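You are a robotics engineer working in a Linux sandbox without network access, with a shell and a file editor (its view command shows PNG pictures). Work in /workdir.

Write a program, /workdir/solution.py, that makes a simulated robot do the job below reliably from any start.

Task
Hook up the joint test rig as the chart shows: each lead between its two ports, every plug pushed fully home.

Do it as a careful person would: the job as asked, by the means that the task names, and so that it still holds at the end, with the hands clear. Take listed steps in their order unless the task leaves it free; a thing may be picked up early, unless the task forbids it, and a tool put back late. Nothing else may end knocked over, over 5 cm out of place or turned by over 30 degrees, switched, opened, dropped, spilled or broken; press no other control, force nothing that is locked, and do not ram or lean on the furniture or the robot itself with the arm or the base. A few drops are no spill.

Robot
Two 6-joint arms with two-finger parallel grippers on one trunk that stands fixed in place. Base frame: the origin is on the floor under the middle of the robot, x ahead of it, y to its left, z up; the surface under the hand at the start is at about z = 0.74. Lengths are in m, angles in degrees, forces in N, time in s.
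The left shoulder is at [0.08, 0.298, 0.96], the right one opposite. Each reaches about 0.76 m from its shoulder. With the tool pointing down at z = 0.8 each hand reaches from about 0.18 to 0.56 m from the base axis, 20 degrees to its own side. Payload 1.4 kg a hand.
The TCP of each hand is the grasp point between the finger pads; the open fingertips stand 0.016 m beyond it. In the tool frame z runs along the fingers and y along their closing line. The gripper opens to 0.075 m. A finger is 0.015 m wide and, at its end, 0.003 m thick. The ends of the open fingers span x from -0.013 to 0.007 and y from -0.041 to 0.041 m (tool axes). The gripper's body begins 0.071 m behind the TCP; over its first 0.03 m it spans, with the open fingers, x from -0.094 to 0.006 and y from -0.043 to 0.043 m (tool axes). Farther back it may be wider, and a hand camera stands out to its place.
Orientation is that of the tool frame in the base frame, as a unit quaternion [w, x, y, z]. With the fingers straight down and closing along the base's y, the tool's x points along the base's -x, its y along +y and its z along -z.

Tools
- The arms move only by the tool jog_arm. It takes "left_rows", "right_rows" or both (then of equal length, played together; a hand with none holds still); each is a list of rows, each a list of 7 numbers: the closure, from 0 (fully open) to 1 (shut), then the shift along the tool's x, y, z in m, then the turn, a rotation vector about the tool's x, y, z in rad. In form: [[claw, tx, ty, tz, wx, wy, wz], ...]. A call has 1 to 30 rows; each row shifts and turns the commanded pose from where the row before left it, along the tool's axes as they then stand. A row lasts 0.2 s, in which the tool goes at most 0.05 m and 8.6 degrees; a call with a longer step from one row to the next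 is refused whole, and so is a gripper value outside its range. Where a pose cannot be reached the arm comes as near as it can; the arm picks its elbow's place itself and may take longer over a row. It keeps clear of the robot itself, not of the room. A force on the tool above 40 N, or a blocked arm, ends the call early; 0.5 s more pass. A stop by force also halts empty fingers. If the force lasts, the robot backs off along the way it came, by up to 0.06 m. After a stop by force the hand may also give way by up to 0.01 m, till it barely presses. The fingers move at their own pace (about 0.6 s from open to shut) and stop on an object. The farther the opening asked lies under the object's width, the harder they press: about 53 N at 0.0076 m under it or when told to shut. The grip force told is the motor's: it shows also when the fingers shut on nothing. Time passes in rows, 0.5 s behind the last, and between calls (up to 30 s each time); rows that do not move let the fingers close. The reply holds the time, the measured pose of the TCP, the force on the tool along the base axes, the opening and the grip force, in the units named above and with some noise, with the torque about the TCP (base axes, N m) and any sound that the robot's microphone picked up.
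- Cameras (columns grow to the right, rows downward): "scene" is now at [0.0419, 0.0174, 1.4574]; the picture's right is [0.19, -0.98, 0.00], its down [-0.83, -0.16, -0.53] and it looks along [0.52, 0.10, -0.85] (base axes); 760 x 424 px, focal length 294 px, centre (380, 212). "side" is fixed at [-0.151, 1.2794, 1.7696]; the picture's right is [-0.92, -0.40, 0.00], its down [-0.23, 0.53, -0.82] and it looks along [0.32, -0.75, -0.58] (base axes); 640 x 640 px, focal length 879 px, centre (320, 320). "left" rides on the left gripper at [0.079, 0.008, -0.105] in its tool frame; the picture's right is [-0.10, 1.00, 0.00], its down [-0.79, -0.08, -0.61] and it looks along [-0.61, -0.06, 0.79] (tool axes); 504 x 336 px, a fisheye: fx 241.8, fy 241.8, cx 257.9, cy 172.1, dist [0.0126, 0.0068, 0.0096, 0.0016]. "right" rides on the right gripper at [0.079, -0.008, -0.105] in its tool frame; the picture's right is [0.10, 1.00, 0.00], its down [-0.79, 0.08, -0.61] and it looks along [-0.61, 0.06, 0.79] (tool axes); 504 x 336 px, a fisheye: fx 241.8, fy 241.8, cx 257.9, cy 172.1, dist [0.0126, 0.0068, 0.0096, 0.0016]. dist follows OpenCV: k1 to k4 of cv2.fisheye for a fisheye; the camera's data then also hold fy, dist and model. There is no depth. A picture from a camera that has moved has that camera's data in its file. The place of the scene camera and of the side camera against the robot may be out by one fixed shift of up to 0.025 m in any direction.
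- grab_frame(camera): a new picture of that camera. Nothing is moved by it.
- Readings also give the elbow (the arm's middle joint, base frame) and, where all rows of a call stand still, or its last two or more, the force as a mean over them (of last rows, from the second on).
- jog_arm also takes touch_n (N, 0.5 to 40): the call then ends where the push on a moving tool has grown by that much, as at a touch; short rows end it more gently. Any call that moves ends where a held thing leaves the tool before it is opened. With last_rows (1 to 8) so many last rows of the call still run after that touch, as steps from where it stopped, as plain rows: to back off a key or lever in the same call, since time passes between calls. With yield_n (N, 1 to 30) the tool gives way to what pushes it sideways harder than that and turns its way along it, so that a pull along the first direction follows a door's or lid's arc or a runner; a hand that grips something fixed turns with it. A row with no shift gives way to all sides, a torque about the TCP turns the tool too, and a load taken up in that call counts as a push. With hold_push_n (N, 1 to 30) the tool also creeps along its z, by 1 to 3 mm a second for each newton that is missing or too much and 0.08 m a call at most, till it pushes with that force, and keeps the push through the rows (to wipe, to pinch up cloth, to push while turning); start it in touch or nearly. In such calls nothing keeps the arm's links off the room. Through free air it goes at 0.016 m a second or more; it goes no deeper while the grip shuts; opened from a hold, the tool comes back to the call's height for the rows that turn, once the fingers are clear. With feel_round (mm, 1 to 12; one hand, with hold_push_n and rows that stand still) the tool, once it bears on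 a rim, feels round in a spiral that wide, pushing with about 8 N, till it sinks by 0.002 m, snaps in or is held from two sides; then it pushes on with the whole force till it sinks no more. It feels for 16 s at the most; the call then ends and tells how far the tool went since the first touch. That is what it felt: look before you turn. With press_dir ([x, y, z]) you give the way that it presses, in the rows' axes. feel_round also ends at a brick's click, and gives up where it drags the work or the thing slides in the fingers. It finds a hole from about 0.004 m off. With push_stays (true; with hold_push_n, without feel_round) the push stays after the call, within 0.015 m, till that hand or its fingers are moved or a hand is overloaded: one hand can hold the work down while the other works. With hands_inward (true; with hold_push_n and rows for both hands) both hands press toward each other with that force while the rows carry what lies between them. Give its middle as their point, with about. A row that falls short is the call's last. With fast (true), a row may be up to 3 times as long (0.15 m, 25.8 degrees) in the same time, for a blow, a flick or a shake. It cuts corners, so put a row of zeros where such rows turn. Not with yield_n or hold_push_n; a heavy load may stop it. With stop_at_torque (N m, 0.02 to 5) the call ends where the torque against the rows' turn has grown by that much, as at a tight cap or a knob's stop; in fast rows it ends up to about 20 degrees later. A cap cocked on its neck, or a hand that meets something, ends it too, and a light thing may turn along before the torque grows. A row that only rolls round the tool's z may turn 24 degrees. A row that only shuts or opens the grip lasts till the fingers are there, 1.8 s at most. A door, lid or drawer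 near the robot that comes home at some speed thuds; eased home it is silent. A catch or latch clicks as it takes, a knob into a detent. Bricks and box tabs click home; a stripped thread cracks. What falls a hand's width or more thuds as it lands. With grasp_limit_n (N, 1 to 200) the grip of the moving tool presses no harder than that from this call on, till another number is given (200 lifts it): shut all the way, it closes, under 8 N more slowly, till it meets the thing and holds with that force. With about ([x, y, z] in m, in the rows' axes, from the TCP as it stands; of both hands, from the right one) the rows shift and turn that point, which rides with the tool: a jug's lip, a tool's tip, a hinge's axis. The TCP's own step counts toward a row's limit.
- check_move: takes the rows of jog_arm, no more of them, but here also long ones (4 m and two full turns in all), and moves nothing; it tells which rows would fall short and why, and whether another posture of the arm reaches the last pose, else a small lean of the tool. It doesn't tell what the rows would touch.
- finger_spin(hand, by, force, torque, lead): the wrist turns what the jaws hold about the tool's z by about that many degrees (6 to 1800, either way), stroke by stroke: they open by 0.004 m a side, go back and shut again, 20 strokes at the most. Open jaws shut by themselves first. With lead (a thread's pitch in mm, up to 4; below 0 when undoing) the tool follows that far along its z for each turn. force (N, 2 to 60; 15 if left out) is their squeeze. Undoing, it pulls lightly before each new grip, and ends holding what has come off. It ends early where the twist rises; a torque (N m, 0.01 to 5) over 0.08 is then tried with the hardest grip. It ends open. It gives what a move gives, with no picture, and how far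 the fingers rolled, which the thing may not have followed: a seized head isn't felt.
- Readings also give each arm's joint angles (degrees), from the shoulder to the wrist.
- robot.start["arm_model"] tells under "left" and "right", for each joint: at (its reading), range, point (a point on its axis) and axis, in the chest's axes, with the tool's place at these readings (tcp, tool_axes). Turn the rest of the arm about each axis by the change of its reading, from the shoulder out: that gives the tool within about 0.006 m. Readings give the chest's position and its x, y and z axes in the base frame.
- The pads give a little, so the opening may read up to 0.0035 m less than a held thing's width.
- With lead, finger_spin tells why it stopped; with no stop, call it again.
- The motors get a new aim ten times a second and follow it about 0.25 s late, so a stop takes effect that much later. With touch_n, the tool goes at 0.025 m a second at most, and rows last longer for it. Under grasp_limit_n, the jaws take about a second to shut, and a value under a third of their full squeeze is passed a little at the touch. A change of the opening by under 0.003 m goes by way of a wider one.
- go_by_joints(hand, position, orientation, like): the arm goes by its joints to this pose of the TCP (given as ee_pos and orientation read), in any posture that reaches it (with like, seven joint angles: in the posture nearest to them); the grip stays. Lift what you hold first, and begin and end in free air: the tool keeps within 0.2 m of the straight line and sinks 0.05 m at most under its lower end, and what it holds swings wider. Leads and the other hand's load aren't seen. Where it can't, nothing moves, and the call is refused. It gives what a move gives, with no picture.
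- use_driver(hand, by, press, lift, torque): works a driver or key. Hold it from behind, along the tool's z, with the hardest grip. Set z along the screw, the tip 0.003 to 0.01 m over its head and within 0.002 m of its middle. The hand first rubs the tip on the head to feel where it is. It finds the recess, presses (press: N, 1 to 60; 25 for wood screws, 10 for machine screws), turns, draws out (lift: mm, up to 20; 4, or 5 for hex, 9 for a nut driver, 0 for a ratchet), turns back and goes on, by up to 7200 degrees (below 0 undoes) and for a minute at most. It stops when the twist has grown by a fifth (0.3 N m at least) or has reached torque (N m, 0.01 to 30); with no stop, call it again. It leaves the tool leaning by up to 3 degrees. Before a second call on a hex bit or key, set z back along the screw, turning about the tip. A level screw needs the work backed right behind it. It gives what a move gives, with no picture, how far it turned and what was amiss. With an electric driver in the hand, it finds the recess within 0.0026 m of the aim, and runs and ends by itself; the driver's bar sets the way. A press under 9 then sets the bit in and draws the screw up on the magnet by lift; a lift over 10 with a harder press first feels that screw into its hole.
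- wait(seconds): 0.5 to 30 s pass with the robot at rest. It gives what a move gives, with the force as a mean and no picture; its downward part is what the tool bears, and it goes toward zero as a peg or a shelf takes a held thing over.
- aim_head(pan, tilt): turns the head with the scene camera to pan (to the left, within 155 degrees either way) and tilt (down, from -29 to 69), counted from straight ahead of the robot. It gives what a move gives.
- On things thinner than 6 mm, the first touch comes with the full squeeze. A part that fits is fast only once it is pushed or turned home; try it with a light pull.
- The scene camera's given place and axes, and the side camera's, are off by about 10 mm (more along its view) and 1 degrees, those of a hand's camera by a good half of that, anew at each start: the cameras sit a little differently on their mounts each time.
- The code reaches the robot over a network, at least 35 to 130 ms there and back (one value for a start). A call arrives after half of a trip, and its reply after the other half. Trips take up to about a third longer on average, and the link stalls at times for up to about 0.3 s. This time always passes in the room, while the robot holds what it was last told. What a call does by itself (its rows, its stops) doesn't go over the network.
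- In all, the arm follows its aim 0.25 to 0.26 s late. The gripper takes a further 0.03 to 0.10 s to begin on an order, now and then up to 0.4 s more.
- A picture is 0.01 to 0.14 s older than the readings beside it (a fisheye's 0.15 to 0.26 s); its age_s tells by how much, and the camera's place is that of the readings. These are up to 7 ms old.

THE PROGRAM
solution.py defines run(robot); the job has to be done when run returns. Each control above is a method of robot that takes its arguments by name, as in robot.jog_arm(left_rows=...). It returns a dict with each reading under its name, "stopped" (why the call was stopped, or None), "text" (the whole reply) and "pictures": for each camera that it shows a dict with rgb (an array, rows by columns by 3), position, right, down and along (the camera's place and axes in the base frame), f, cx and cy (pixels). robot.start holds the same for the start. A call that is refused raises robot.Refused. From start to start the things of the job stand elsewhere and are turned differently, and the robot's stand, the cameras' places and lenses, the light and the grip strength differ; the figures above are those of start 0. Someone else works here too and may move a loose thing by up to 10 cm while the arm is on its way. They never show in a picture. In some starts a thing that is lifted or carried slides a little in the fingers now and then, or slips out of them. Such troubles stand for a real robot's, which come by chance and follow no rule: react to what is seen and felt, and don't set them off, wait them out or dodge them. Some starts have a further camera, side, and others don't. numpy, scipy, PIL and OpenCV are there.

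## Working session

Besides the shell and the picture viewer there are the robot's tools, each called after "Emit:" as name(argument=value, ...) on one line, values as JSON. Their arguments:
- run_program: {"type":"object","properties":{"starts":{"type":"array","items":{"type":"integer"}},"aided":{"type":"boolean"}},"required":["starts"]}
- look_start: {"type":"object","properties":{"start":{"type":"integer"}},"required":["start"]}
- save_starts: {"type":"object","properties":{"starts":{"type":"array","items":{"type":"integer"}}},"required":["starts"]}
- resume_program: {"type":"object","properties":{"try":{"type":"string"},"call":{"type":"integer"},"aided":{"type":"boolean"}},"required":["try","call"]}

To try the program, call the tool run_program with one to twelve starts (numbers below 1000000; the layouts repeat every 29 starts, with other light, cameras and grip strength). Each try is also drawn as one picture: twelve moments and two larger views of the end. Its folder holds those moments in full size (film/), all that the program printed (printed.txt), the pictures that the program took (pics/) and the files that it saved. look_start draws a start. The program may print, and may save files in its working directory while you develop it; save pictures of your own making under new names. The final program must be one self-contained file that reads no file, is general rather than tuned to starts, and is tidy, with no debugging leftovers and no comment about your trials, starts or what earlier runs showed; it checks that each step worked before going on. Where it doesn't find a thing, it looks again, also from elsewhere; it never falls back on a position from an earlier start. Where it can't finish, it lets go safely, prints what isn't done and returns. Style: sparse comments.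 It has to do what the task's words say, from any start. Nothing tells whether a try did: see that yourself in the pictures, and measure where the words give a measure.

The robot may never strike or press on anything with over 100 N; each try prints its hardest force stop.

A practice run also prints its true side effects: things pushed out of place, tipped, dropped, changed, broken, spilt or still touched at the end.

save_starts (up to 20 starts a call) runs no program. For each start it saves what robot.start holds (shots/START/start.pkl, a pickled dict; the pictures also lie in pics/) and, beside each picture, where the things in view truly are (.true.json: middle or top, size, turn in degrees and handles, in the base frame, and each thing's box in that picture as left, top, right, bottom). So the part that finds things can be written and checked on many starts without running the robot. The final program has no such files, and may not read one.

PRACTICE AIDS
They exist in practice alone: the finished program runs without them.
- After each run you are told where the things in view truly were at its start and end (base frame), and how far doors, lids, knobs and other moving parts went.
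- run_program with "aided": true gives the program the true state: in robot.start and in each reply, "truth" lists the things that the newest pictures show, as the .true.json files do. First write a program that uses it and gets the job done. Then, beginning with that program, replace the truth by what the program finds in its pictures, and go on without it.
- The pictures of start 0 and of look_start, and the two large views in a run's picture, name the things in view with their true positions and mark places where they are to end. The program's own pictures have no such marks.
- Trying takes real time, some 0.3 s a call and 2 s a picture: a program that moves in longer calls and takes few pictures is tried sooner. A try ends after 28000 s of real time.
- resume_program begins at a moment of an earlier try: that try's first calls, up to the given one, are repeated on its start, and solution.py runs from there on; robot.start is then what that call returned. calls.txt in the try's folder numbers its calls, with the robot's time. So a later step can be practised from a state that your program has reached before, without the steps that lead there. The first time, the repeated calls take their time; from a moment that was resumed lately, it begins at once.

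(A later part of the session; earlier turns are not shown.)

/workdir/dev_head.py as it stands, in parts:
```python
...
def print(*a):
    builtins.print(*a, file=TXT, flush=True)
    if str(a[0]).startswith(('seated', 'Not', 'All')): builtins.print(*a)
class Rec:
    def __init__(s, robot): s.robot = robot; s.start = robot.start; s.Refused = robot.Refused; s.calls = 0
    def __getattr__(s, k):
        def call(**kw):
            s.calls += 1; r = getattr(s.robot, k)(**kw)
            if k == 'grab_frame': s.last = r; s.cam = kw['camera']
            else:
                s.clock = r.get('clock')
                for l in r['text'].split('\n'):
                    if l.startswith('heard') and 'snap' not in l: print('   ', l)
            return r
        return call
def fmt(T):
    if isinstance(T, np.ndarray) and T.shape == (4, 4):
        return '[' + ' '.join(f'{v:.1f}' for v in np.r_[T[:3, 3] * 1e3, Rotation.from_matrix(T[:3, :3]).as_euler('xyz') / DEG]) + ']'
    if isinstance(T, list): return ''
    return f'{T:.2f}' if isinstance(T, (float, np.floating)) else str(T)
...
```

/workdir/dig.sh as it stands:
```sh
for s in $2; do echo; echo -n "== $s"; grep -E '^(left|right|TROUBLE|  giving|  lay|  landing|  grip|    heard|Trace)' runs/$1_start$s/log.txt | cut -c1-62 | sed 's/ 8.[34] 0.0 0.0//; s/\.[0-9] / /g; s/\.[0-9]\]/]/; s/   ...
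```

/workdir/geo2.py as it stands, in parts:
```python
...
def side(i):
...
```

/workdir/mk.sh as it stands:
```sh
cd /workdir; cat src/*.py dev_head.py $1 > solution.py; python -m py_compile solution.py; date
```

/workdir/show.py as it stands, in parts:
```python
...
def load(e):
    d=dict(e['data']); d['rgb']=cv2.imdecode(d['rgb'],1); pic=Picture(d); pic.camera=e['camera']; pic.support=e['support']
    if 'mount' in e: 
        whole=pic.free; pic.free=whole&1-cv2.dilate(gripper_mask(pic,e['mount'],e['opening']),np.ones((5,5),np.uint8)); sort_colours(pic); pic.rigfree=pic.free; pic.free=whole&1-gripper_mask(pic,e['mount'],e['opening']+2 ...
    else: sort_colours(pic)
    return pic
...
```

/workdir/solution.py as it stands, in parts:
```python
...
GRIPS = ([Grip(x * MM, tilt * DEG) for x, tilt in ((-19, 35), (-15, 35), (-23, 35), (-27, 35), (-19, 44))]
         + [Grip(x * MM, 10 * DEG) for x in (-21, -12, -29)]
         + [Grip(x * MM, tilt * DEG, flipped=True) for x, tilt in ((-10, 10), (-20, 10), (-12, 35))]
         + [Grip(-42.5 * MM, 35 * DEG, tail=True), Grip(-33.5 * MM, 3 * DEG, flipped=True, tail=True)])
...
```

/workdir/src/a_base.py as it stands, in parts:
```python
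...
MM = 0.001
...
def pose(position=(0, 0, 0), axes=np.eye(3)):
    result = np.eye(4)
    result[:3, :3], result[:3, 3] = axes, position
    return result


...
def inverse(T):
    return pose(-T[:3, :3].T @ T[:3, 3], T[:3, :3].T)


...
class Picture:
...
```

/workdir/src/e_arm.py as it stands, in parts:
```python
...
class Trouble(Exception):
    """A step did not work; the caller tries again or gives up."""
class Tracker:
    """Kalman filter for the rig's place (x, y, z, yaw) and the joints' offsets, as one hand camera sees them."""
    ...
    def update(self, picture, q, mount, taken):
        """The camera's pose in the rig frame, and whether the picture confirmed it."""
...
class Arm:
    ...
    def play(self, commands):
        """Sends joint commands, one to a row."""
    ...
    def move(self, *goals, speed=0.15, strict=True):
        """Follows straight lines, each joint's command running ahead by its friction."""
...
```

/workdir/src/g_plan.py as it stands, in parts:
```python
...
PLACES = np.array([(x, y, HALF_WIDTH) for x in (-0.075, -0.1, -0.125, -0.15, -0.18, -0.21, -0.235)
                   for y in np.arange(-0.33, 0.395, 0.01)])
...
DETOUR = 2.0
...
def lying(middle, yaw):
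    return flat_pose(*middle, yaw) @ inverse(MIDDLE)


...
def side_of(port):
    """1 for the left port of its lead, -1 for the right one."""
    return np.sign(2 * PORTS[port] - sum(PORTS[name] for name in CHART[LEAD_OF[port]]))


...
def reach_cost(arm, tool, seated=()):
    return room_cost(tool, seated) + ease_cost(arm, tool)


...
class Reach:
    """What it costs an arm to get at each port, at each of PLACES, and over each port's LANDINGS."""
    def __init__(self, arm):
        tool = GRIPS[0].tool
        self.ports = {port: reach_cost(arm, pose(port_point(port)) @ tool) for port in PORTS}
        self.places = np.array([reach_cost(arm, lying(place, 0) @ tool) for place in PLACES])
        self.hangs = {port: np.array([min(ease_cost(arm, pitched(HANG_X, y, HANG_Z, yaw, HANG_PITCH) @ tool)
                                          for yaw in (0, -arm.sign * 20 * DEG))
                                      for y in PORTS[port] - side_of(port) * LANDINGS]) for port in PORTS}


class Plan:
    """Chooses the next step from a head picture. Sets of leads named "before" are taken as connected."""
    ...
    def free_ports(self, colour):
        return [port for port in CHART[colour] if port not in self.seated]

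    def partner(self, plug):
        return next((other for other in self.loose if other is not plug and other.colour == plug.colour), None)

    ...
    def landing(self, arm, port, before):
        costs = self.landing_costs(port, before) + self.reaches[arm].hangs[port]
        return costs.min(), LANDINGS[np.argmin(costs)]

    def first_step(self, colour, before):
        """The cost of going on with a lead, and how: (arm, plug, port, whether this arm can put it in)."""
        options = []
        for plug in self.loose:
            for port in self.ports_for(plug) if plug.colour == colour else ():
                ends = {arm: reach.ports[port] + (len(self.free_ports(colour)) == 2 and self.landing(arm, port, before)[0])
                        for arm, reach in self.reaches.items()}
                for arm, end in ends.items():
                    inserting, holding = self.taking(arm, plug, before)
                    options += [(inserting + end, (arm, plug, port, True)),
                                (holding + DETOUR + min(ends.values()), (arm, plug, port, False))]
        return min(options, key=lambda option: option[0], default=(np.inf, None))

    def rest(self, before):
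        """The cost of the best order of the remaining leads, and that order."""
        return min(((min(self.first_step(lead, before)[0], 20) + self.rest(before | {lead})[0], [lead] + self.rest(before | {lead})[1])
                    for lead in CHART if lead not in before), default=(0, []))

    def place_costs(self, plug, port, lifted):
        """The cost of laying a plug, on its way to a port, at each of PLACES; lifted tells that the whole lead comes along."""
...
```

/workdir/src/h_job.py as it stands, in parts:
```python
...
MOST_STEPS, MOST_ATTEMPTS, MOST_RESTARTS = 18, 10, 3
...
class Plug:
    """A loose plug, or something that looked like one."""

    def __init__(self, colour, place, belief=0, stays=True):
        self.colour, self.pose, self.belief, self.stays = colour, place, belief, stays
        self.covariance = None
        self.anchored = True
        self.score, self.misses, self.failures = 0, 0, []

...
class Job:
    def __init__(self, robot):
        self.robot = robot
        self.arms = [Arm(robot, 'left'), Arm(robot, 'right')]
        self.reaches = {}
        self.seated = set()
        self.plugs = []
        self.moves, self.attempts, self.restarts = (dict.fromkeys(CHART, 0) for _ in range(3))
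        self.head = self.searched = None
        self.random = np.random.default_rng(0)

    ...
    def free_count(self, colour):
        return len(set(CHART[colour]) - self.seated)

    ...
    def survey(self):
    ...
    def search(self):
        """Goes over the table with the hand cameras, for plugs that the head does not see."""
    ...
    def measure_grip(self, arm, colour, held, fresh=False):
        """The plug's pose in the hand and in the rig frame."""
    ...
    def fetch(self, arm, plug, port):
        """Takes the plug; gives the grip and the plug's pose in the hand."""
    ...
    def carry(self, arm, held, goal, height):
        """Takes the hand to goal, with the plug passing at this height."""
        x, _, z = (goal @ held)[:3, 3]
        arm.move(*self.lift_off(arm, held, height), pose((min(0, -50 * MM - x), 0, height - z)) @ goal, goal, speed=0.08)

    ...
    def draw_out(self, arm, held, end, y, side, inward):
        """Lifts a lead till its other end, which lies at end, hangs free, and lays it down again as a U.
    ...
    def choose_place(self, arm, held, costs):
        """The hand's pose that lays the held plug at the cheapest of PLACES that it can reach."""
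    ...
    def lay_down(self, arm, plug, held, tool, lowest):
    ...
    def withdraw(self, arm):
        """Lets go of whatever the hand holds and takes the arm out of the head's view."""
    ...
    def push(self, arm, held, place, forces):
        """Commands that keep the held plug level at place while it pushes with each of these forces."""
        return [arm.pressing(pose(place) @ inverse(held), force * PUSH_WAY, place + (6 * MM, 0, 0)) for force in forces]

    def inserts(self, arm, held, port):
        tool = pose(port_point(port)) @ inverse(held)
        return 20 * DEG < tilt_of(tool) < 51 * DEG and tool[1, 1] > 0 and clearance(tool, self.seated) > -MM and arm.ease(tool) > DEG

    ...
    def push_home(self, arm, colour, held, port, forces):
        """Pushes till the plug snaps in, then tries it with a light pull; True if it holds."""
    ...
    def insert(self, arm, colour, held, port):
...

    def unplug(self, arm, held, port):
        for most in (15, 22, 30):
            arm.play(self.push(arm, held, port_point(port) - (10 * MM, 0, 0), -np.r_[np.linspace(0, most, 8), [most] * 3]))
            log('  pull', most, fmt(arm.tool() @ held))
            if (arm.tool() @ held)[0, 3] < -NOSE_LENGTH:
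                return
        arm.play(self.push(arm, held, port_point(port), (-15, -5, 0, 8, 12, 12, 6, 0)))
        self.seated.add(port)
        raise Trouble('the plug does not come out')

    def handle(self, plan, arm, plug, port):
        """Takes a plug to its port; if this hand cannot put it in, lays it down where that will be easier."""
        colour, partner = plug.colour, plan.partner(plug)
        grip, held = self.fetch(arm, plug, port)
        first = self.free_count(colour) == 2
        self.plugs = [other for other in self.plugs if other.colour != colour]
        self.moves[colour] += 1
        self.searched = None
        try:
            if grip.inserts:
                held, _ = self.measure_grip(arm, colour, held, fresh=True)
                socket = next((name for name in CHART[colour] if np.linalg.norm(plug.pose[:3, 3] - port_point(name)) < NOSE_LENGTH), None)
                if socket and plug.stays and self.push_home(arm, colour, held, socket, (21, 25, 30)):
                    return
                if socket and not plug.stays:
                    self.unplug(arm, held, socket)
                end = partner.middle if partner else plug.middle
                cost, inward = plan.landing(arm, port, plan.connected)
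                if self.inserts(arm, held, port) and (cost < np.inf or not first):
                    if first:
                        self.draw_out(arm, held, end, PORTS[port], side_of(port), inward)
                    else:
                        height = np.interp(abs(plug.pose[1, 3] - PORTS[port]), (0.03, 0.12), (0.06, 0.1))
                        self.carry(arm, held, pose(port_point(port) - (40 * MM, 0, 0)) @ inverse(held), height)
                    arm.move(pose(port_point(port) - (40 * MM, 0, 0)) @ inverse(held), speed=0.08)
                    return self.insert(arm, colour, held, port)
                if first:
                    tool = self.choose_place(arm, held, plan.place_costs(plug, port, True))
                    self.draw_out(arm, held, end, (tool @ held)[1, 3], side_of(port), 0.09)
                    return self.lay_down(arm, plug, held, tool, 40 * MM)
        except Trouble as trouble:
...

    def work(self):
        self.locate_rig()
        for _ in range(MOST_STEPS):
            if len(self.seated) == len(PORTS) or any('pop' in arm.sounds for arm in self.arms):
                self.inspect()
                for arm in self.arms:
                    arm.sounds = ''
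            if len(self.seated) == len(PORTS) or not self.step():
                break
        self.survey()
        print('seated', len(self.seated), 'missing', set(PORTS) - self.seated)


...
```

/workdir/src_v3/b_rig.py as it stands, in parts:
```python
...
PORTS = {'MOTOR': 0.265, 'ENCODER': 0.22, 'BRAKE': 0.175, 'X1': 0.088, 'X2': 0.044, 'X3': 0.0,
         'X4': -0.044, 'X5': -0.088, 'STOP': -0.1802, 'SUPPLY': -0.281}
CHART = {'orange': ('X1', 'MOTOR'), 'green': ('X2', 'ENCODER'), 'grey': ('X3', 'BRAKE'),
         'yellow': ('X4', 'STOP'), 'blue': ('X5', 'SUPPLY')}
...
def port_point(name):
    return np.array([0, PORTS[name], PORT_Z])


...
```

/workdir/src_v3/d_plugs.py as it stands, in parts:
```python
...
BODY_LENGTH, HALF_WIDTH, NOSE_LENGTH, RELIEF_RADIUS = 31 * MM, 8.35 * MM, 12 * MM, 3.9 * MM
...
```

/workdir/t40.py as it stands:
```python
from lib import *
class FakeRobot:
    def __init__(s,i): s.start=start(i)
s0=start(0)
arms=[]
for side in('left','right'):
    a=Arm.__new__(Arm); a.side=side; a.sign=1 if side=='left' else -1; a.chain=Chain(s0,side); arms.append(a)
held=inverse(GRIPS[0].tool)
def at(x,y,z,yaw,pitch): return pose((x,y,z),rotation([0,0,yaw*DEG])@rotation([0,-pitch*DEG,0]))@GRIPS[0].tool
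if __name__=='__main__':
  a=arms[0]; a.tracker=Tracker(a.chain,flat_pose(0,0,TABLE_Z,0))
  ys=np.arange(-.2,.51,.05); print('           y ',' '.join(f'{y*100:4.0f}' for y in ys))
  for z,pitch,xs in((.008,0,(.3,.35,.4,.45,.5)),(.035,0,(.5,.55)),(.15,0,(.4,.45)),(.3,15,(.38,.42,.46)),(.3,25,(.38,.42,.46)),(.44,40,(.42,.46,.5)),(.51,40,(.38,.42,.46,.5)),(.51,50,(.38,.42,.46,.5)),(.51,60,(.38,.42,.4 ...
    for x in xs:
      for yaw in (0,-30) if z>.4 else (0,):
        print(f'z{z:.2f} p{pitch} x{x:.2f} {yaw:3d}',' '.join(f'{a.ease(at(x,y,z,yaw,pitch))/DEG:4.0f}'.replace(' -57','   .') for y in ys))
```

```bash
cd /workdir && python - <<'E'
p='/workdir/src/h_job.py'; s=open(p).read()
a=s.index('    def unplug(self'); b=s.index('    def work(self')
new='''    def unplug(self, arm, held, port):
        for most in (15, 22, 30):
            arm.play(self.push(arm, held, port_point(port) - (10 * MM, 0, 0), -np.r_[np.linspace(0, most, 8), [most] * 3]))
            log('  pull', most, fmt(arm.tool() @ held))
            if (arm.tool() @ held)[0, 3] < -NOSE_LENGTH:
                arm.aim, arm.sounds = arm.q, ''
                return
        arm.play(self.push(arm, held, port_point(port), (-15, -5, 0, 8, 12, 12, 6, 0)))
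        raise Trouble('the plug does not come out')

    def deliver(self, plan, arm, plug, held, port):
        """Puts the held plug into its port, or else its whole lead within the other hand's reach; False if it does neither."""
        held, _ = self.measure_grip(arm, plug.colour, held, fresh=True)
        inside = np.linalg.norm(plug.pose[:3, 3] - port_point(port)) < NOSE_LENGTH
        if inside and self.push_home(arm, plug.colour, held, port, (21, 25, 30)):
            return True
        front = pose(port_point(port) - (40 * MM, 0, 0)) @ inverse(held)
        if self.free_count(plug.colour) == 2:
            end = (plan.partner(plug) or plug).middle
            cost, inward = plan.landing(arm, port, plan.connected)
            if cost == np.inf or not self.inserts(arm, held, port):
                tool = self.choose_place(arm, held, plan.place_costs(plug, port, True))
                self.draw_out(arm, held, end, (tool @ held)[1, 3], side_of(port), 0.09)
                self.lay_down(arm, plug, held, tool, 40 * MM)
                return True
            self.draw_out(arm, held, end, PORTS[port], side_of(port), inward)
            arm.move(front, speed=0.08)
        elif self.inserts(arm, held, port):
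            self.carry(arm, held, front, np.interp(abs(plug.pose[1, 3] - PORTS[port]), (0.03, 0.12), (0.06, 0.1)))
        else:
            return False
        self.insert(arm, plug.colour, held, port)
        return True

    def handle(self, plan, arm, plug, port, socket):
        """Takes a plug, from the mat or out of a socket, to a port; failing that, lays it down where that will be easier."""
        self.seated.discard(socket)
        try:
            grip, held = self.fetch(arm, plug, port)
            if socket:
                self.unplug(arm, held, socket)
                plug.pose = arm.tool() @ held
        except Trouble:
            self.seated.update([socket] if socket else [])
            raise
        self.plugs = [other for other in self.plugs if other.colour != plug.colour]
        self.moves[plug.colour] += 1
        self.searched = False
        try:
            if grip.inserts and self.deliver(plan, arm, plug, held, port):
                return
        except Trouble as trouble:
            log('  giving up:', trouble)
            if port in self.seated or arm.opening < 2 * MM or arm.claw < 1:
                return
        tool = self.choose_place(arm, held, plan.place_costs(plug, port, False))
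        self.lay_down(arm, plug, held, tool, (18 if grip.tail else 40) * MM)

    def start_over(self, plan, lead):
        """The step that pulls a lead's one seated plug, so as to lift the lead out anew; it tries the ports in turn."""
        socket = next(port for port in CHART[lead] if port in self.seated)
        self.restarts[lead] += 1
        self.attempts[lead] = 0
        port = socket if self.restarts[lead] % 2 else plan.free_ports(lead)[0]
        arm = min(self.arms, key=lambda arm: self.reaches[arm].ports[socket] + min(plan.landing(arm, port, plan.connected)[0], 5))
        return arm, Plug(lead, pose(port_point(socket))), port, socket

    def next_step(self, plan):
        """(arm, plug, port, the socket that the plug is in), or None. A lead that has been begun is finished first."""
        begun = [lead for lead in CHART if self.free_count(lead) == 1]
        log('  order', round(float(plan.rest(plan.connected)[0]), 1), ' '.join(plan.rest(plan.connected)[1]))
        for lead in begun + plan.rest(plan.connected)[1]:
            cost, step = plan.first_step(lead, plan.connected)
            if lead in begun and (cost == np.inf or self.attempts[lead] > 3) and self.restarts[lead] < MOST_RESTARTS:
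                return self.start_over(plan, lead)
            if cost < np.inf and self.attempts[lead] < MOST_ATTEMPTS:
                return *step, None
        return None

    def step(self):
        """Does the next thing; False if there is nothing to be done."""
        scene, loose = self.survey()
        if len(loose) + len(self.seated) < len(PORTS) and not self.searched:
            self.searched = True
            self.search()
            return True
        plan = Plan(self.reaches, scene, loose, self.seated, self.moves)
        step = self.next_step(plan)
        if step is None:
            return False
        arm, plug, port, _ = step
        log(arm.side, plug.colour, port, fmt(plug.pose))
        self.attempts[plug.colour] += 1
        try:
            self.handle(plan, *step)
        except Trouble as trouble:
            log('TROUBLE', str(trouble)[:70])
        if port in self.seated:
            self.attempts[plug.colour] = 0
        self.withdraw(arm)
        return True

'''
s=s[:a]+new+s[b:]
s=s.replace('''belief=0, stays=True):
        self.colour, self.pose, self.belief, self.stays = colour, place, belief, stays''','''belief=0):
        self.colour, self.pose, self.belief = colour, place, belief''')
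s=s.replace("        self.head = self.searched = None\n","        self.head, self.searched = None, False\n")
open(p,'w').write(s)
p='/workdir/src/g_plan.py'; s=open(p).read()
s=s.replace('''and how: (arm, plug, port, whether this arm can put it in)."""''','''and how: (arm, plug, port)."""''')
s=s.replace('''                    options += [(inserting + end, (arm, plug, port, True)),
                                (holding + DETOUR + min(ends.values()), (arm, plug, port, False))]
''','''                    options.append((min(inserting + end, holding + DETOUR + min(ends.values())), (arm, plug, port)))
''')
open(p,'w').write(s)
p='/workdir/dev_head.py'; s=open(p).read()
s=s.replace('''class Rec:''','''log = print
def peek(tag):
    job = CUR['job']; scene = Picture(job.robot.grab_frame(camera='scene')['pictures']['scene']); scene.camera = job.head
    note(tag, scene)
class Rec:''')
s=s.replace("""                    if l.startswith('heard') and 'snap' not in l: print('   ', l)
""","""                    if l.startswith('heard') and 'snap' not in l or 'short' in l or 'reach' in l: print('   ', l[:200])
""")
open(p,'w').write(s)
E
cat > t42.py <<'E'
from t40 import *
C=pickle.load(open('clean.pkl','rb'))
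def log(*a): pass
note=lambda *a,**k:None
import lib; lib.log=log; lib.note=note
for i in sorted(C):
    d,cam,rig=C[i]; t=time.time()
    job=Job.__new__(Job); job.arms=arms; job.seated=set(); job.plugs=[]; job.head=cam; job.moves,job.attempts,job.restarts=(dict.fromkeys(CHART,0) for _ in range(3))
    class R: 
        def grab_frame(s,camera): return {'pictures':{'scene':d}}
    job.robot=R()
    for a in arms: a.tracker=Tracker(a.chain,rig)
    job.reaches={a:Reach(a) for a in arms}; t1=time.time()
    scene,loose=job.survey(); t2=time.time(); plan=Plan(job.reaches,scene,loose,job.seated,job.moves); cost,order=plan.rest(frozenset()); txt=''; before=frozenset()
    for l in order:
        c,st=plan.first_step(l,before); txt+=f' {l[:3]} {st[0].side[0]}{st[2][:3]} {c:.1f} {plan.landing(st[0],st[2],before)[1]:.2f}|' if st else l+' none'; before|={l}
    print(i,len(loose),txt,f'{t1-t:.1f} {t2-t1:.1f} {time.time()-t2:.1f}')
E
python t42.py
```

```text
0 10  blu lX5 0.3 0.11| ora lMOT 0.1 0.11| gre lBRA 0.6 0.13| gre lX2 1.2 0.11| yel rSTO 0.5 0.13| 21.6 3.5 6.4
1 10  yel rSTO 0.5 0.14| blu lX5 0.6 0.14| gre lX3 0.2 0.11| ora lX1 0.6 0.13| gre lENC 1.6 0.11| 20.5 4.0 7.2
2 10  gre lBRA 0.2 0.12| ora lX1 0.5 0.13| gre rX2 1.7 0.08| blu rSUP 0.3 0.11| yel rX4 0.2 0.12| 17.9 2.7 5.7
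3 10  gre lX3 0.1 0.11| ora lMOT 0.8 0.15| gre lX2 1.1 0.11| blu rSUP 0.4 0.11| yel rSTO 0.5 0.13| 19.7 3.4 5.6
4 10  gre lENC 0.0 0.11| ora lMOT 0.2 0.11| gre lX3 1.4 0.15| yel rSTO 0.0 0.11| blu rSUP 0.9 0.15| 17.1 3.7 6.5
5 10  ora lX1 0.0 0.11| gre lX2 0.1 0.11| blu rSUP 0.1 0.12| gre lBRA 1.5 0.15| yel rX4 0.2 0.12| 19.3 3.8 6.5
6 10  blu rSUP 0.3 0.11| ora lMOT 0.1 0.11| gre lENC 0.7 0.07| gre lBRA 3.1 0.15| yel rSTO 0.6 0.13| 18.5 4.7 6.5
7 10  ora lX1 0.0 0.11| blu rSUP 0.0 0.11| gre lBRA 0.8 0.13| gre lX2 1.0 0.11| yel rSTO 0.5 0.13| 18.9 3.2 5.9
8 10  ora lX1 0.0 0.11| gre lBRA 0.5 0.13| blu rSUP 0.0 0.11| gre lENC 1.1 0.11| yel rX4 0.3 0.12| 18.7 2.9 5.7
9 10  blu lX5 0.6 0.09| gre lX3 0.1 0.12| ora lX1 0.6 0.13| gre lX2 1.3 0.11| yel rSTO 1.6 0.13| 17.6 4.1 5.9
10 10  gre lBRA 0.0 0.11| gre lENC 0.5 0.15| ora lMOT 1.0 0.15| blu rSUP 0.0 0.11| yel rX4 0.3 0.12| 19.1 4.7 6.6
11 10  ora lMOT 0.0 0.11| gre lX3 0.7 0.15| gre lX2 1.3 0.11| blu rSUP 0.0 0.11| yel rX4 0.3 0.12| 17.9 3.0 6.3
12 10  gre lENC 0.0 0.11| ora lMOT 0.2 0.11| blu rSUP 0.3 0.11| gre lBRA 1.7 0.15| yel rSTO 0.5 0.13| 18.3 3.5 6.4
13 10  gre lX3 0.1 0.12| ora lX1 0.5 0.13| gre lENC 1.0 0.11| yel rX4 0.0 0.11| blu rSUP 1.3 0.15| 17.9 3.9 5.6
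14 10  gre lENC 0.6 0.07| yel rX4 0.1 0.11| blu rX5 1.1 0.14| ora lX1 0.9 0.07| gre lX3 1.3 0.15| 18.5 5.1 5.9
15 10  gre lX3 0.0 0.11| ora lX1 0.3 0.13| gre lX2 1.0 0.11| yel rX4 0.1 0.11| blu rSUP 0.9 0.15| 21.3 2.9 6.6
16 10  gre lBRA 0.1 0.12| ora lX1 0.6 0.13| gre lX2 1.0 0.11| blu rSUP 0.3 0.11| yel rSTO 0.7 0.13| 20.0 3.8 6.4
17 10  ora lMOT 0.1 0.10| gre lX2 0.1 0.12| yel rSTO 0.0 0.11| blu rSUP 2.1 0.15| gre lX3 1.2 0.15| 19.7 4.3 6.7
18 10  ora lX1 0.0 0.11| gre lENC 1.7 0.10| blu rSUP 0.2 0.11| gre lX3 1.1 0.15| yel rX4 0.2 0.12| 19.0 2.9 6.3
```

```bash
cd /workdir && python - <<'E'
p='/workdir/src/g_plan.py'; s=open(p).read()
s=s.replace('''        tool = GRIPS[0].tool
        self.ports =''','''        self.arm, tool = arm, GRIPS[0].tool
        self.ports =''').replace('''        self.places = np.array([reach_cost(arm, lying(place, 0) @ tool) for place in PLACES])
''','').replace('''for port in PORTS}


class Plan:''','''for port in PORTS}

    @functools.cached_property
    def places(self):
        return np.array([reach_cost(self.arm, lying(place, 0) @ GRIPS[0].tool) for place in PLACES])


class Plan:''')
open(p,'w').write(s)
E
sh mk.sh; python -m pyflakes solution.py 2>/dev/null | head
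```

```text
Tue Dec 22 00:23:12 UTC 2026
```

Emit:
run_program(starts=[0,2,4,5,6,9,16,18], aided=true)

```text
start 0: the program ran to its end; ended at 1079 s after 591 calls; force stops 1, the hardest at 40 N; side effects: none; picture: runs/021_start0/film.png
truly, at the start (base frame, m): orange lead middle [0.264, 0.119, 0.743]; orange plug middle [0.383, 0.179, 0.748], turned -81.0 degrees; orange plug middle [0.396, 0.1, 0.748], turned -81.0 degrees; green lead middle [0.306, -0.05, 0.745]; green plug middle [0.425, 0.021, 0.748], turned -74.0 degrees; green plug middle [0.431, -0.057, 0.749], turned -75.0 degrees; grey lead middle [0.263, 0.332, 0.743]; grey plug middle [0.378, 0.398, 0.748], turned -78.0 degrees; grey plug middle [0.395, 0.32, 0.748], turned -78.0 degrees; yellow lead middle [0.363, -0.112, 0.744]; yellow plug middle [0.492, -0.144, 0.748], turned -122.0 degrees; yellow plug middle [0.451, -0.212, 0.748], turned -121.0 degrees; blue lead middle [0.37, 0.21, 0.746]; blue plug middle [0.499, 0.181, 0.748], turned -122.0 degrees; blue plug middle [0.457, 0.113, 0.748], turned -122.0 degrees; manifold middle [0.308, -0.348, 0.746], turned -80.0 degrees
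truly, at the end (base frame, m): orange lead middle [0.413, 0.286, 0.756]; orange plug middle [0.534, 0.374, 0.775], turned -90.0 degrees; orange plug middle [0.534, 0.197, 0.775], turned -91.0 degrees; green lead middle [0.412, 0.236, 0.759]; green plug middle [0.532, 0.328, 0.775], turned -88.0 degrees; green plug middle [0.533, 0.153, 0.775], turned -91.0 degrees; grey lead middle [0.475, 0.251, 0.77]; grey plug middle [0.533, 0.284, 0.775], turned -91.0 degrees; grey plug middle [0.533, 0.11, 0.775], turned -93.0 degrees; yellow lead middle [0.41, -0.005, 0.757]; yellow plug middle [0.533, 0.065, 0.775], turned -90.0 degrees; yellow plug middle [0.533, -0.071, 0.775], turned -90.0 degrees; blue lead middle [0.415, -0.076, 0.758]; blue plug middle [0.533, 0.021, 0.775], turned -89.0 degrees; blue plug middle [0.533, -0.171, 0.775], turned -92.0 degrees; coupling middle [0.308, -0.468, 0.749], turned -70.0 degrees
seated 10 missing set()

start 2: the program ran to its end; ended at 829 s after 404 calls; force stops 0; side effects: none; picture: runs/021_start2/film.png
truly, at the start (base frame, m): orange lead middle [0.307, 0.061, 0.744]; orange plug middle [0.425, 0.123, 0.748], turned -80.0 degrees; orange plug middle [0.439, 0.045, 0.748], turned -80.0 degrees; green lead middle [0.283, -0.133, 0.745]; green plug middle [0.373, -0.035, 0.749], turned -62.0 degrees; green plug middle [0.422, -0.125, 0.748], turned -69.0 degrees; grey lead middle [0.362, 0.286, 0.744]; grey plug middle [0.488, 0.244, 0.748], turned -126.0 degrees; grey plug middle [0.441, 0.179, 0.748], turned -126.0 degrees; yellow lead middle [0.307, -0.247, 0.744]; yellow plug middle [0.439, -0.253, 0.748], turned -110.0 degrees; yellow plug middle [0.411, -0.328, 0.748], turned -110.0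 degrees; blue lead middle [0.356, -0.045, 0.744]; blue plug middle [0.484, -0.006, 0.748], turned -91.0 degrees; blue plug middle [0.48, -0.085, 0.748], turned -86.0 degrees; manifold middle [0.308, -0.498, 0.746], turned -80.0 degrees
truly, at the end (base frame, m): orange lead middle [0.392, 0.114, 0.746]; orange plug middle [0.24, 0.119, 0.753], turned -81.0 degrees; orange plug middle [0.354, -0.021, 0.749], turned -14.0 degrees; green lead middle [0.412, 0.097, 0.762]; green plug middle [0.533, 0.178, 0.775], turned -87.0 degrees; green plug middle [0.533, 0.003, 0.775], turned -92.0 degrees; grey lead middle [0.466, 0.088, 0.768]; grey plug middle [0.59, 0.085, 0.75], turned -112.0 degrees; grey plug middle [0.526, -0.057, 0.751], turned -134.0 degrees; yellow lead middle [0.307, -0.247, 0.744]; yellow plug middle [0.439, -0.253, 0.748], turned -110.0 degrees; yellow plug middle [0.411, -0.328, 0.748], turned -110.0 degrees; blue lead middle [0.415, -0.226, 0.759]; blue plug middle [0.533, -0.129, 0.775], turned -90.0 degrees; blue plug middle [0.533, -0.321, 0.775], turned -90.0 degrees; teal t-shirt middle [0.244, 0.553, 0.773]
seated 4 missing {'MOTOR', 'BRAKE', 'STOP', 'X4', 'X1', 'X3'}

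start 4: the program ran to its end; ended at 768 s after 433 calls; force stops 0; side effects: none; picture: runs/021_start4/film.png
truly, at the start (base frame, m): orange lead middle [0.355, 0.091, 0.744]; orange plug middle [0.483, 0.118, 0.748], turned -98.0 degrees; orange plug middle [0.48, 0.038, 0.748], turned -98.0 degrees; green lead middle [0.29, -0.117, 0.744]; green plug middle [0.407, -0.052, 0.748], turned -78.0 degrees; green plug middle [0.42, -0.131, 0.748], turned -80.0 degrees; grey lead middle [0.329, 0.252, 0.746]; grey plug middle [0.44, 0.296, 0.75], turned 121.0 degrees; grey plug middle [0.437, 0.194, 0.749], turned 55.0 degrees; yellow lead middle [0.277, -0.215, 0.745]; yellow plug middle [0.409, -0.191, 0.749], turned -96.0 degrees; yellow plug middle [0.396, -0.268, 0.748], turned -97.0 degrees; blue lead middle [0.379, -0.168, 0.745]; blue plug middle [0.467, -0.064, 0.748], turned -68.0 degrees; blue plug middle [0.497, -0.138, 0.748], turned -68.0 degrees; manifold middle [0.308, -0.498, 0.746], turned -80.0 degrees
truly, at the end (base frame, m): orange lead middle [0.413, 0.134, 0.757]; orange plug middle [0.534, 0.224, 0.775], turned -90.0 degrees; orange plug middle [0.534, 0.047, 0.775], turned -90.0 degrees; green lead middle [0.412, 0.091, 0.759]; green plug middle [0.533, 0.179, 0.775], turned -90.0 degrees; green plug middle [0.533, 0.003, 0.774], turned -90.0 degrees; grey lead middle [0.413, 0.045, 0.762]; grey plug middle [0.533, -0.041, 0.775], turned 90.0 degrees; grey plug middle [0.533, 0.134, 0.775], turned 90.0 degrees; yellow lead middle [0.41, -0.153, 0.757]; yellow plug middle [0.533, -0.085, 0.775], turned -90.0 degrees; yellow plug middle [0.533, -0.221, 0.775], turned -90.0 degrees; blue lead middle [0.424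, -0.232, 0.773]; blue plug middle [0.533, -0.321, 0.775], turned 92.0 degrees; blue plug middle [0.533, -0.129, 0.775], turned -90.0 degrees; teal t-shirt middle [0.244, 0.553, 0.773]
seated 10 missing set()

start 5: the program ran to its end; ended at 823 s after 451 calls; force stops 0; side effects: none; picture: runs/021_start5/film.png
truly, at the start (base frame, m): orange lead middle [0.309, 0.165, 0.745]; orange plug middle [0.44, 0.166, 0.748], turned -107.0 degrees; orange plug middle [0.421, 0.094, 0.748], turned -106.0 degrees; green lead middle [0.271, -0.07, 0.744]; green plug middle [0.405, -0.106, 0.748], turned -121.0 degrees; green plug middle [0.352, -0.166, 0.748], turned -118.0 degrees; grey lead middle [0.256, 0.208, 0.744]; grey plug middle [0.34, 0.312, 0.748], turned -55.0 degrees; grey plug middle [0.372, 0.256, 0.749], turned -49.0 degrees; yellow lead middle [0.307, -0.245, 0.744]; yellow plug middle [0.436, -0.214, 0.748], turned -94.0 degrees; yellow plug middle [0.431, -0.293, 0.748], turned -94.0 degrees; blue lead middle [0.279, -0.031, 0.747]; blue plug middle [0.391, 0.04, 0.748], turned -75.0 degrees; blue plug middle [0.407, -0.027, 0.749], turned -70.0 degrees; manifold middle [0.258, -0.448, 0.746], turned -80.0 degrees
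truly, at the end (base frame, m): orange lead middle [0.363, 0.187, 0.757]; orange plug middle [0.484, 0.274, 0.774], turned -90.0 degrees; orange plug middle [0.484, 0.097, 0.775], turned -90.0 degrees; green lead middle [0.362, 0.142, 0.757]; green plug middle [0.483, 0.228, 0.775], turned -89.0 degrees; green plug middle [0.483, 0.053, 0.775], turned -91.0 degrees; grey lead middle [0.363, 0.096, 0.758]; grey plug middle [0.483, 0.184, 0.775], turned -89.0 degrees; grey plug middle [0.483, 0.009, 0.775], turned -89.0 degrees; yellow lead middle [0.36, -0.101, 0.757]; yellow plug middle [0.483, -0.035, 0.775], turned -90.0 degrees; yellow plug middle [0.483, -0.171, 0.775], turned -90.0 degrees; blue lead middle [0.365, -0.175, 0.757]; blue plug middle [0.483, -0.079, 0.775], turned -90.0 degrees; blue plug middle [0.483, -0.271, 0.775], turned -90.0 degrees; manifold middle [0.258, -0.448, 0.746], turned -80.0 degrees
seated 10 missing set()

start 6: the program ran to its end; ended at 1128 s after 638 calls; force stops 2, the hardest at 40 N; side effects: none; picture: runs/021_start6/film.png
truly, at the start (base frame, m): orange lead middle [0.27, 0.127, 0.745]; orange plug middle [0.379, 0.179, 0.748], turned -85.0 degrees; orange plug middle [0.411, 0.111, 0.748], turned -87.0 degrees; green lead middle [0.362, -0.035, 0.744]; green plug middle [0.49, 0.002, 0.748], turned -92.0 degrees; green plug middle [0.488, -0.078, 0.748], turned -92.0 degrees; grey lead middle [0.301, 0.218, 0.745]; grey plug middle [0.424, 0.286, 0.748], turned -73.0 degrees; grey plug middle [0.425, 0.2, 0.748], turned -80.0 degrees; yellow lead middle [0.346, -0.337, 0.744]; yellow plug middle [0.448, -0.252, 0.748], turned -68.0 degrees; yellow plug middle [0.478, -0.326, 0.748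], turned -68.0 degrees; blue lead middle [0.355, 0.106, 0.744]; blue plug middle [0.494, 0.104, 0.748], turned -103.0 degrees; blue plug middle [0.461, 0.049, 0.748], turned -98.0 degrees; manifold middle [0.308, -0.448, 0.746], turned -80.0 degrees
truly, at the end (base frame, m): orange lead middle [0.424, 0.162, 0.763]; orange plug middle [0.534, 0.273, 0.775], turned -88.0 degrees; orange plug middle [0.534, 0.097, 0.775], turned -92.0 degrees; green lead middle [0.41, 0.15, 0.76]; green plug middle [0.529, 0.227, 0.775], turned -85.0 degrees; green plug middle [0.532, 0.054, 0.775], turned -94.0 degrees; grey lead middle [0.413, 0.097, 0.757]; grey plug middle [0.533, 0.184, 0.775], turned -90.0 degrees; grey plug middle [0.533, 0.009, 0.775], turned -90.0 degrees; yellow lead middle [0.41, -0.102, 0.757]; yellow plug middle [0.533, -0.035, 0.775], turned -90.0 degrees; yellow plug middle [0.533, -0.171, 0.775], turned -90.0 degrees; blue lead middle [0.415, -0.18, 0.762]; blue plug middle [0.533, -0.08, 0.775], turned -88.0 degrees; blue plug middle [0.532, -0.271, 0.775], turned -90.0 degrees; manifold middle [0.308, -0.448, 0.746], turned -80.0 degrees
seated 10 missing set()

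start 9: the program ran to its end; ended at 1029 s after 574 calls; force stops 1, the hardest at 40 N; side effects: none; picture: runs/021_start9/film.png
truly, at the start (base frame, m): orange lead middle [0.354, 0.222, 0.744]; orange plug middle [0.47, 0.283, 0.748], turned -81.0 degrees; orange plug middle [0.489, 0.205, 0.748], turned -80.0 degrees; green lead middle [0.359, 0.021, 0.744]; green plug middle [0.492, 0.019, 0.748], turned -108.0 degrees; green plug middle [0.466, -0.057, 0.748], turned -108.0 degrees; grey lead middle [0.242, 0.255, 0.743]; grey plug middle [0.352, 0.326, 0.748], turned -76.0 degrees; grey plug middle [0.377, 0.237, 0.749], turned -82.0 degrees; yellow lead middle [0.278, -0.052, 0.744]; yellow plug middle [0.41, -0.016, 0.749], turned -88.0 degrees; yellow plug middle [0.399, -0.091, 0.748], turned -89.0 degrees; blue lead middle [0.335, 0.174, 0.748]; blue plug middle [0.469, 0.145, 0.749], turned -117.0 degrees; blue plug middle [0.42, 0.078, 0.748], turned -119.0 degrees; manifold middle [0.308, -0.348, 0.746], turned -80.0 degrees
truly, at the end (base frame, m): orange lead middle [0.413, 0.284, 0.758]; orange plug middle [0.534, 0.374, 0.775], turned -90.0 degrees; orange plug middle [0.534, 0.197, 0.775], turned -90.0 degrees; green lead middle [0.412, 0.24, 0.756]; green plug middle [0.533, 0.329, 0.774], turned -89.0 degrees; green plug middle [0.532, 0.153, 0.774], turned -91.0 degrees; grey lead middle [0.413, 0.201, 0.757]; grey plug middle [0.533, 0.284, 0.775], turned -90.0 degrees; grey plug middle [0.533, 0.109, 0.775], turned -90.0 degrees; yellow lead middle [0.411, 0.0, 0.755]; yellow plug middle [0.533, 0.065, 0.775], turned -90.0 degrees; yellow plug middle [0.533, -0.071, 0.775], turned -90.0 degrees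; blue lead middle [0.414, -0.073, 0.758]; blue plug middle [0.533, 0.021, 0.775], turned -89.0 degrees; blue plug middle [0.533, -0.17, 0.775], turned -92.0 degrees; coupling middle [0.308, -0.468, 0.749], turned -70.0 degrees
seated 10 missing set()

start 16: the program ran to its end; ended at 1068 s after 593 calls; force stops 0; side effects: none; picture: runs/021_start16/film.png
truly, at the start (base frame, m): orange lead middle [0.321, 0.241, 0.745]; orange plug middle [0.449, 0.195, 0.749], turned -124.0 degrees; orange plug middle [0.407, 0.149, 0.748], turned -119.0 degrees; green lead middle [0.292, -0.05, 0.744]; green plug middle [0.389, 0.04, 0.749], turned -64.0 degrees; green plug middle [0.423, -0.032, 0.748], turned -64.0 degrees; grey lead middle [0.345, 0.277, 0.745]; grey plug middle [0.458, 0.342, 0.748], turned -77.0 degrees; grey plug middle [0.474, 0.28, 0.748], turned -73.0 degrees; yellow lead middle [0.379, -0.279, 0.744]; yellow plug middle [0.496, -0.217, 0.748], turned -80.0 degrees; yellow plug middle [0.51, -0.296, 0.748], turned -80.0 degrees; blue lead middle [0.371, 0.045, 0.744]; blue plug middle [0.492, 0.054, 0.748], turned -91.0 degrees; blue plug middle [0.491, -0.026, 0.748], turned -92.0 degrees; manifold middle [0.308, -0.398, 0.746], turned -80.0 degrees
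truly, at the end (base frame, m): orange lead middle [0.413, 0.235, 0.756]; orange plug middle [0.534, 0.324, 0.775], turned -90.0 degrees; orange plug middle [0.534, 0.147, 0.775], turned -90.0 degrees; green lead middle [0.412, 0.191, 0.759]; green plug middle [0.533, 0.279, 0.774], turned -90.0 degrees; green plug middle [0.533, 0.103, 0.775], turned -91.0 degrees; grey lead middle [0.413, 0.147, 0.758]; grey plug middle [0.533, 0.234, 0.775], turned -90.0 degrees; grey plug middle [0.533, 0.059, 0.775], turned -91.0 degrees; yellow lead middle [0.41, -0.054, 0.757]; yellow plug middle [0.533, 0.015, 0.775], turned -90.0 degrees; yellow plug middle [0.533, -0.121, 0.775], turned -90.0 degrees; blue lead middle [0.417, -0.108, 0.758]; blue plug middle [0.533, -0.029, 0.775], turned -90.0 degrees; blue plug middle [0.533, -0.221, 0.775], turned -90.0 degrees; manifold middle [0.308, -0.398, 0.746], turned -80.0 degrees
seated 10 missing set()

start 18: the program ran to its end; ended at 960 s after 526 calls; force stops 0; side effects: none; picture: runs/021_start18/film.png
truly, at the start (base frame, m): orange lead middle [0.261, 0.072, 0.743]; orange plug middle [0.391, 0.099, 0.748], turned -96.0 degrees; orange plug middle [0.383, 0.02, 0.748], turned -96.0 degrees; green lead middle [0.374, -0.111, 0.744]; green plug middle [0.5, -0.07, 0.748], turned -89.0 degrees; green plug middle [0.501, -0.15, 0.748], turned -89.0 degrees; grey lead middle [0.337, 0.216, 0.744]; grey plug middle [0.469, 0.232, 0.748], turned -101.0 degrees; grey plug middle [0.454, 0.153, 0.748], turned -101.0 degrees; yellow lead middle [0.357, -0.274, 0.744]; yellow plug middle [0.473, -0.209, 0.748], turned -78.0 degrees; yellow plug middle [0.489, -0.287, 0.748], turned -78.0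 degrees; blue lead middle [0.36, 0.066, 0.746]; blue plug middle [0.492, 0.066, 0.748], turned -110.0 degrees; blue plug middle [0.464, -0.008, 0.748], turned -110.0 degrees; manifold middle [0.308, -0.448, 0.746], turned -80.0 degrees
truly, at the end (base frame, m): orange lead middle [0.413, 0.185, 0.757]; orange plug middle [0.534, 0.274, 0.775], turned -90.0 degrees; orange plug middle [0.534, 0.097, 0.775], turned -90.0 degrees; green lead middle [0.413, 0.134, 0.76]; green plug middle [0.533, 0.228, 0.775], turned -88.0 degrees; green plug middle [0.533, 0.053, 0.775], turned -91.0 degrees; grey lead middle [0.413, 0.096, 0.759]; grey plug middle [0.533, 0.184, 0.775], turned -90.0 degrees; grey plug middle [0.533, 0.009, 0.775], turned -90.0 degrees; yellow lead middle [0.41, -0.099, 0.756]; yellow plug middle [0.533, -0.035, 0.775], turned -91.0 degrees; yellow plug middle [0.533, -0.171, 0.775], turned -91.0 degrees; blue lead middle [0.416, -0.178, 0.756]; blue plug middle [0.533, -0.079, 0.775], turned -90.0 degrees; blue plug middle [0.533, -0.271, 0.775], turned -91.0 degrees; manifold middle [0.308, -0.448, 0.746], turned -80.0 degrees
seated 10 missing set()
```

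```bash
cd /workdir && sh dig.sh 021 "0 2 4 5 6 9 16 18"
```

```text
== 0
left blue X5 [-36 66 -34] |
right blue SUPPLY [-148 -227 -53] |
left orange MOTOR [-153 72 15] |
left orange X1 [-124 127 -38] |
left grey BRAKE [-155 292 11] |TROUBLE the plug is not where it was |
left grey BRAKE [-145 230 4] | grip 0 4.61 [0.11 0.95 0.84] |
left grey X3 [-125 42 -26] |
left green X2 [-104 -165 15] |
left green ENCODER [-134 151 26] | grip 0 2.03 [0. 0.49 0.28] |TROUBLE stopped in row 2 (left hand): the force on the tool pa |
left green ENCODER [-118 164 34] | grip 3 2.19 [0.11 0.42 0. ] | giving up: the plug has slipped | lay down at [-84 220 0] |
left green ENCODER [-84 220 0] | grip 3 4.24 [0.59 0. 0.44] | giving up: the plug has slipped | lay down at [-84 140 0] |
left green ENCODER [-84 140 0] |TROUBLE the plug is not where it was |
left green X2 [0 44 35 0 0 0] | heard: pop |
left green ENCODER [-134 154 30] |
right yellow STOP [-85 -329 -34] | heard: thud | giving up: stopped in row 14 (right hand): the held thing le |
right yellow STOP [-79 -330 -30] |
left yellow X4 [-114 -46 34] |

== 2
left grey BRAKE [-47 277 -38] |
right grey X3 [-123 46 -30] | grip 2 1.75 [0. 0 0.02] |
right blue SUPPLY [-53 -43 4] |
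right blue X5 [-127 -144 38] |
left green ENCODER [-134 15 19] |
left green X2 [-140 91 -34] |
left orange MOTOR [-108 166 11] | heard: pop | giving up: the arm fell short | lay down at [-84 260 0] | heard: pop |TROUBLE the arm fell short |
left grey BRAKE [-233 348 -7] |TROUBLE the plug is not where it was |
left grey X3 [-9 -28 -60] | grip 2 2.71 [0. 0. 0.] |TROUBLE the plug lies otherwise |
left grey BRAKE [-279 342 -19] |TROUBLE the plug is not where it was |
left grey BRAKE [-99 345 -19] | grip 8 5 [0. 0. 1.] |TROUBLE the plug was lost from sight |
left grey X3 [-124 350 -169] |TROUBLE the plug is not where it was |
left grey BRAKE [-223 344 -15] | grip 9 5.11 [0. 0. 1.] |TROUBLE the plug was lost from sight |
left grey X3 [-253 346 -165] | grip 8 6 [0. 0. 1.] |TROUBLE the plug was lost from sight |
left grey X3 [-254 346 -165] |TROUBLE the plug is not where it was |
left orange MOTOR [-148 -57 -105] | grip 12 6.44 [0. 0. 0.01] | lay down at [-147 -59 -105] |
left orange MOTOR [-147 -59 -105] | grip 12 6.43 [0. 0. 0.03] | lay down at [-147 -55 -107] |
right orange MOTOR [-147 -55 -107] | grip 9 4 [0. 0. 0.] | lay down at [-166 52 -30] |

== 4
left grey BRAKE [-97 228 -38] |
left grey X3 [-140 39 -52] |
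left orange X1 [-52 78 -7] |
left orange MOTOR [-105 215 30] |
left green ENCODER [-125 -10 11] |
left green X2 [-153 -26 -60] |
right yellow STOP [-136 -232 -11] |
right yellow X4 [-128 -42 41] |
right blue X5 [-23 -92 -11] |
right blue SUPPLY [-142 -220 -56] |

== 5
left orange X1 [-63 81 -19] |
left orange MOTOR [-139 225 45] |
left green X2 [-134 -182 -30] |
left green ENCODER [-149 198 49] |
right blue SUPPLY [-77 -31 23] |
right blue X5 [-150 -154 26] |
left grey X3 [-52 165 11] |
left grey BRAKE [-124 178 45] |
right yellow X4 [-11 -238 -23] | grip 3 1.46 [0.06 0. 0.02] |
right yellow STOP [-138 -185 -45] |

== 6
right blue SUPPLY [-73 35 -11] |
right blue X5 [-128 -143 45] |
left orange MOTOR [-155 169 4] |TROUBLE stopped in row 2 (left hand): the force on the tool pa |
left orange X1 [-132 125 19] | grip 2 1.53 [0. 0 0. ] |
left orange MOTOR [-129 221 41] |
left green ENCODER [-43 -11 0] |
left green X2 [-125 112 -30] |TROUBLE stopped in row 2 (left hand): the force on the tool pa |
left green X2 [-123 113 7 -1 7 -27] | grip 2 2.68 [0.67 0. 0. ] | giving up: the plug has slipped | lay down at [-84 50 0] |
left green X2 [-84 50 0] | giving up: the plug has slipped | lay down at [-84 30 0] |
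left green X2 [-63 22 -37] | grip 1 1.22 [0. 0.03 0. ] |
left grey X3 [-95 162 0] |
left grey BRAKE [-97 177 34] |
right yellow X4 [-86 -259 26] | grip 2 3.97 [0 0.76 0.01] | giving up: the plug does not enter | lay down at [-84 -150 0] |
right yellow X4 [-80 -170 -7] |
right yellow STOP [-142 -195 -49] |

== 9
left blue X5 [-64 35 -30] |
right blue SUPPLY [-102 -193 -19] | giving up: the plug does not enter | lay down at [-84 -270 0] |
right blue SUPPLY [-79 -287 -38] |
left grey X3 [-152 136 4] |
left grey BRAKE [-125 152 41] |
left green X2 [-68 -167 -19] |
left green ENCODER [-157 159 30] |TROUBLE stopped in row 4 (left hand): the force on the tool pa |
left green ENCODER [-156 153 7 0 1 27] | grip 2 3.99 [0.26 0.51 0. ] |
left orange X1 [-43 99 7] |
left orange MOTOR [-179 272 60] |
left yellow X4 [-105 -137 -7] |
right yellow STOP [-117 -172 -45] |

== 16
left orange MOTOR [-87 129 -38] |
left orange X1 [-138 139 -34] | grip 1 1.41 [0. 0.35 0. ] | giving up: the plug has slipped | lay down at [-109 130 0] |
left orange X1 [-81 120 -30] | grip 3 1.56 [0.01 0.37 0. ] |
left grey X3 [-47 233 71] | grip 2 1.21 [0. 0. 0.] |
left grey BRAKE [-138 158 45] |
left green X2 [-111 -89 22] |
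left green ENCODER [-115 179 34] | giving up: stopped in row 9 (left hand): the arm was blocked | lay down at [-84 220 0] |
left green ENCODER [-66 235 41] |
right blue SUPPLY [-43 -87 -4] |
right blue X5 [-136 -125 64] |
right yellow STOP [-24 -352 11] |
left yellow X4 [-147 -40 45] |

== 18
left orange X1 [-152 10 -4] |
left orange MOTOR [-149 227 41] |
left green ENCODER [-34 -81 0] | grip 4 1.52 [0. 0. 0.] |
left green X2 [-164 110 -139] | grip 1 3.79 [0.36 0.84 0. ] |TROUBLE the plug was lost from sight |
left green X2 [-145 108 -30] |TROUBLE the plug is not where it was |
left green X2 [-164 110 -139] | grip 1 5.64 [0.03 0.94 0.09] |TROUBLE the plug was lost from sight |
left green X2 [-130 95 -94] | grip 0 3.93 [0. 0.94 0.91] |TROUBLE the plug lies otherwise |
left green ENCODER [0 220 35 0 0 0] | grip 2 4.35 [0. 1. 1.] | heard: pop |
left green X2 [-122 102 -68] | grip 3 2.26 [0.08 0. 0.82] |
right blue SUPPLY [-117 -24 -34] |
right blue X5 [-132 -159 41] |
left grey X3 [-79 144 -11] |
left grey BRAKE [-127 156 41] |
right yellow X4 [-61 -220 7] |
right yellow STOP [-123 -173 -37] |
```

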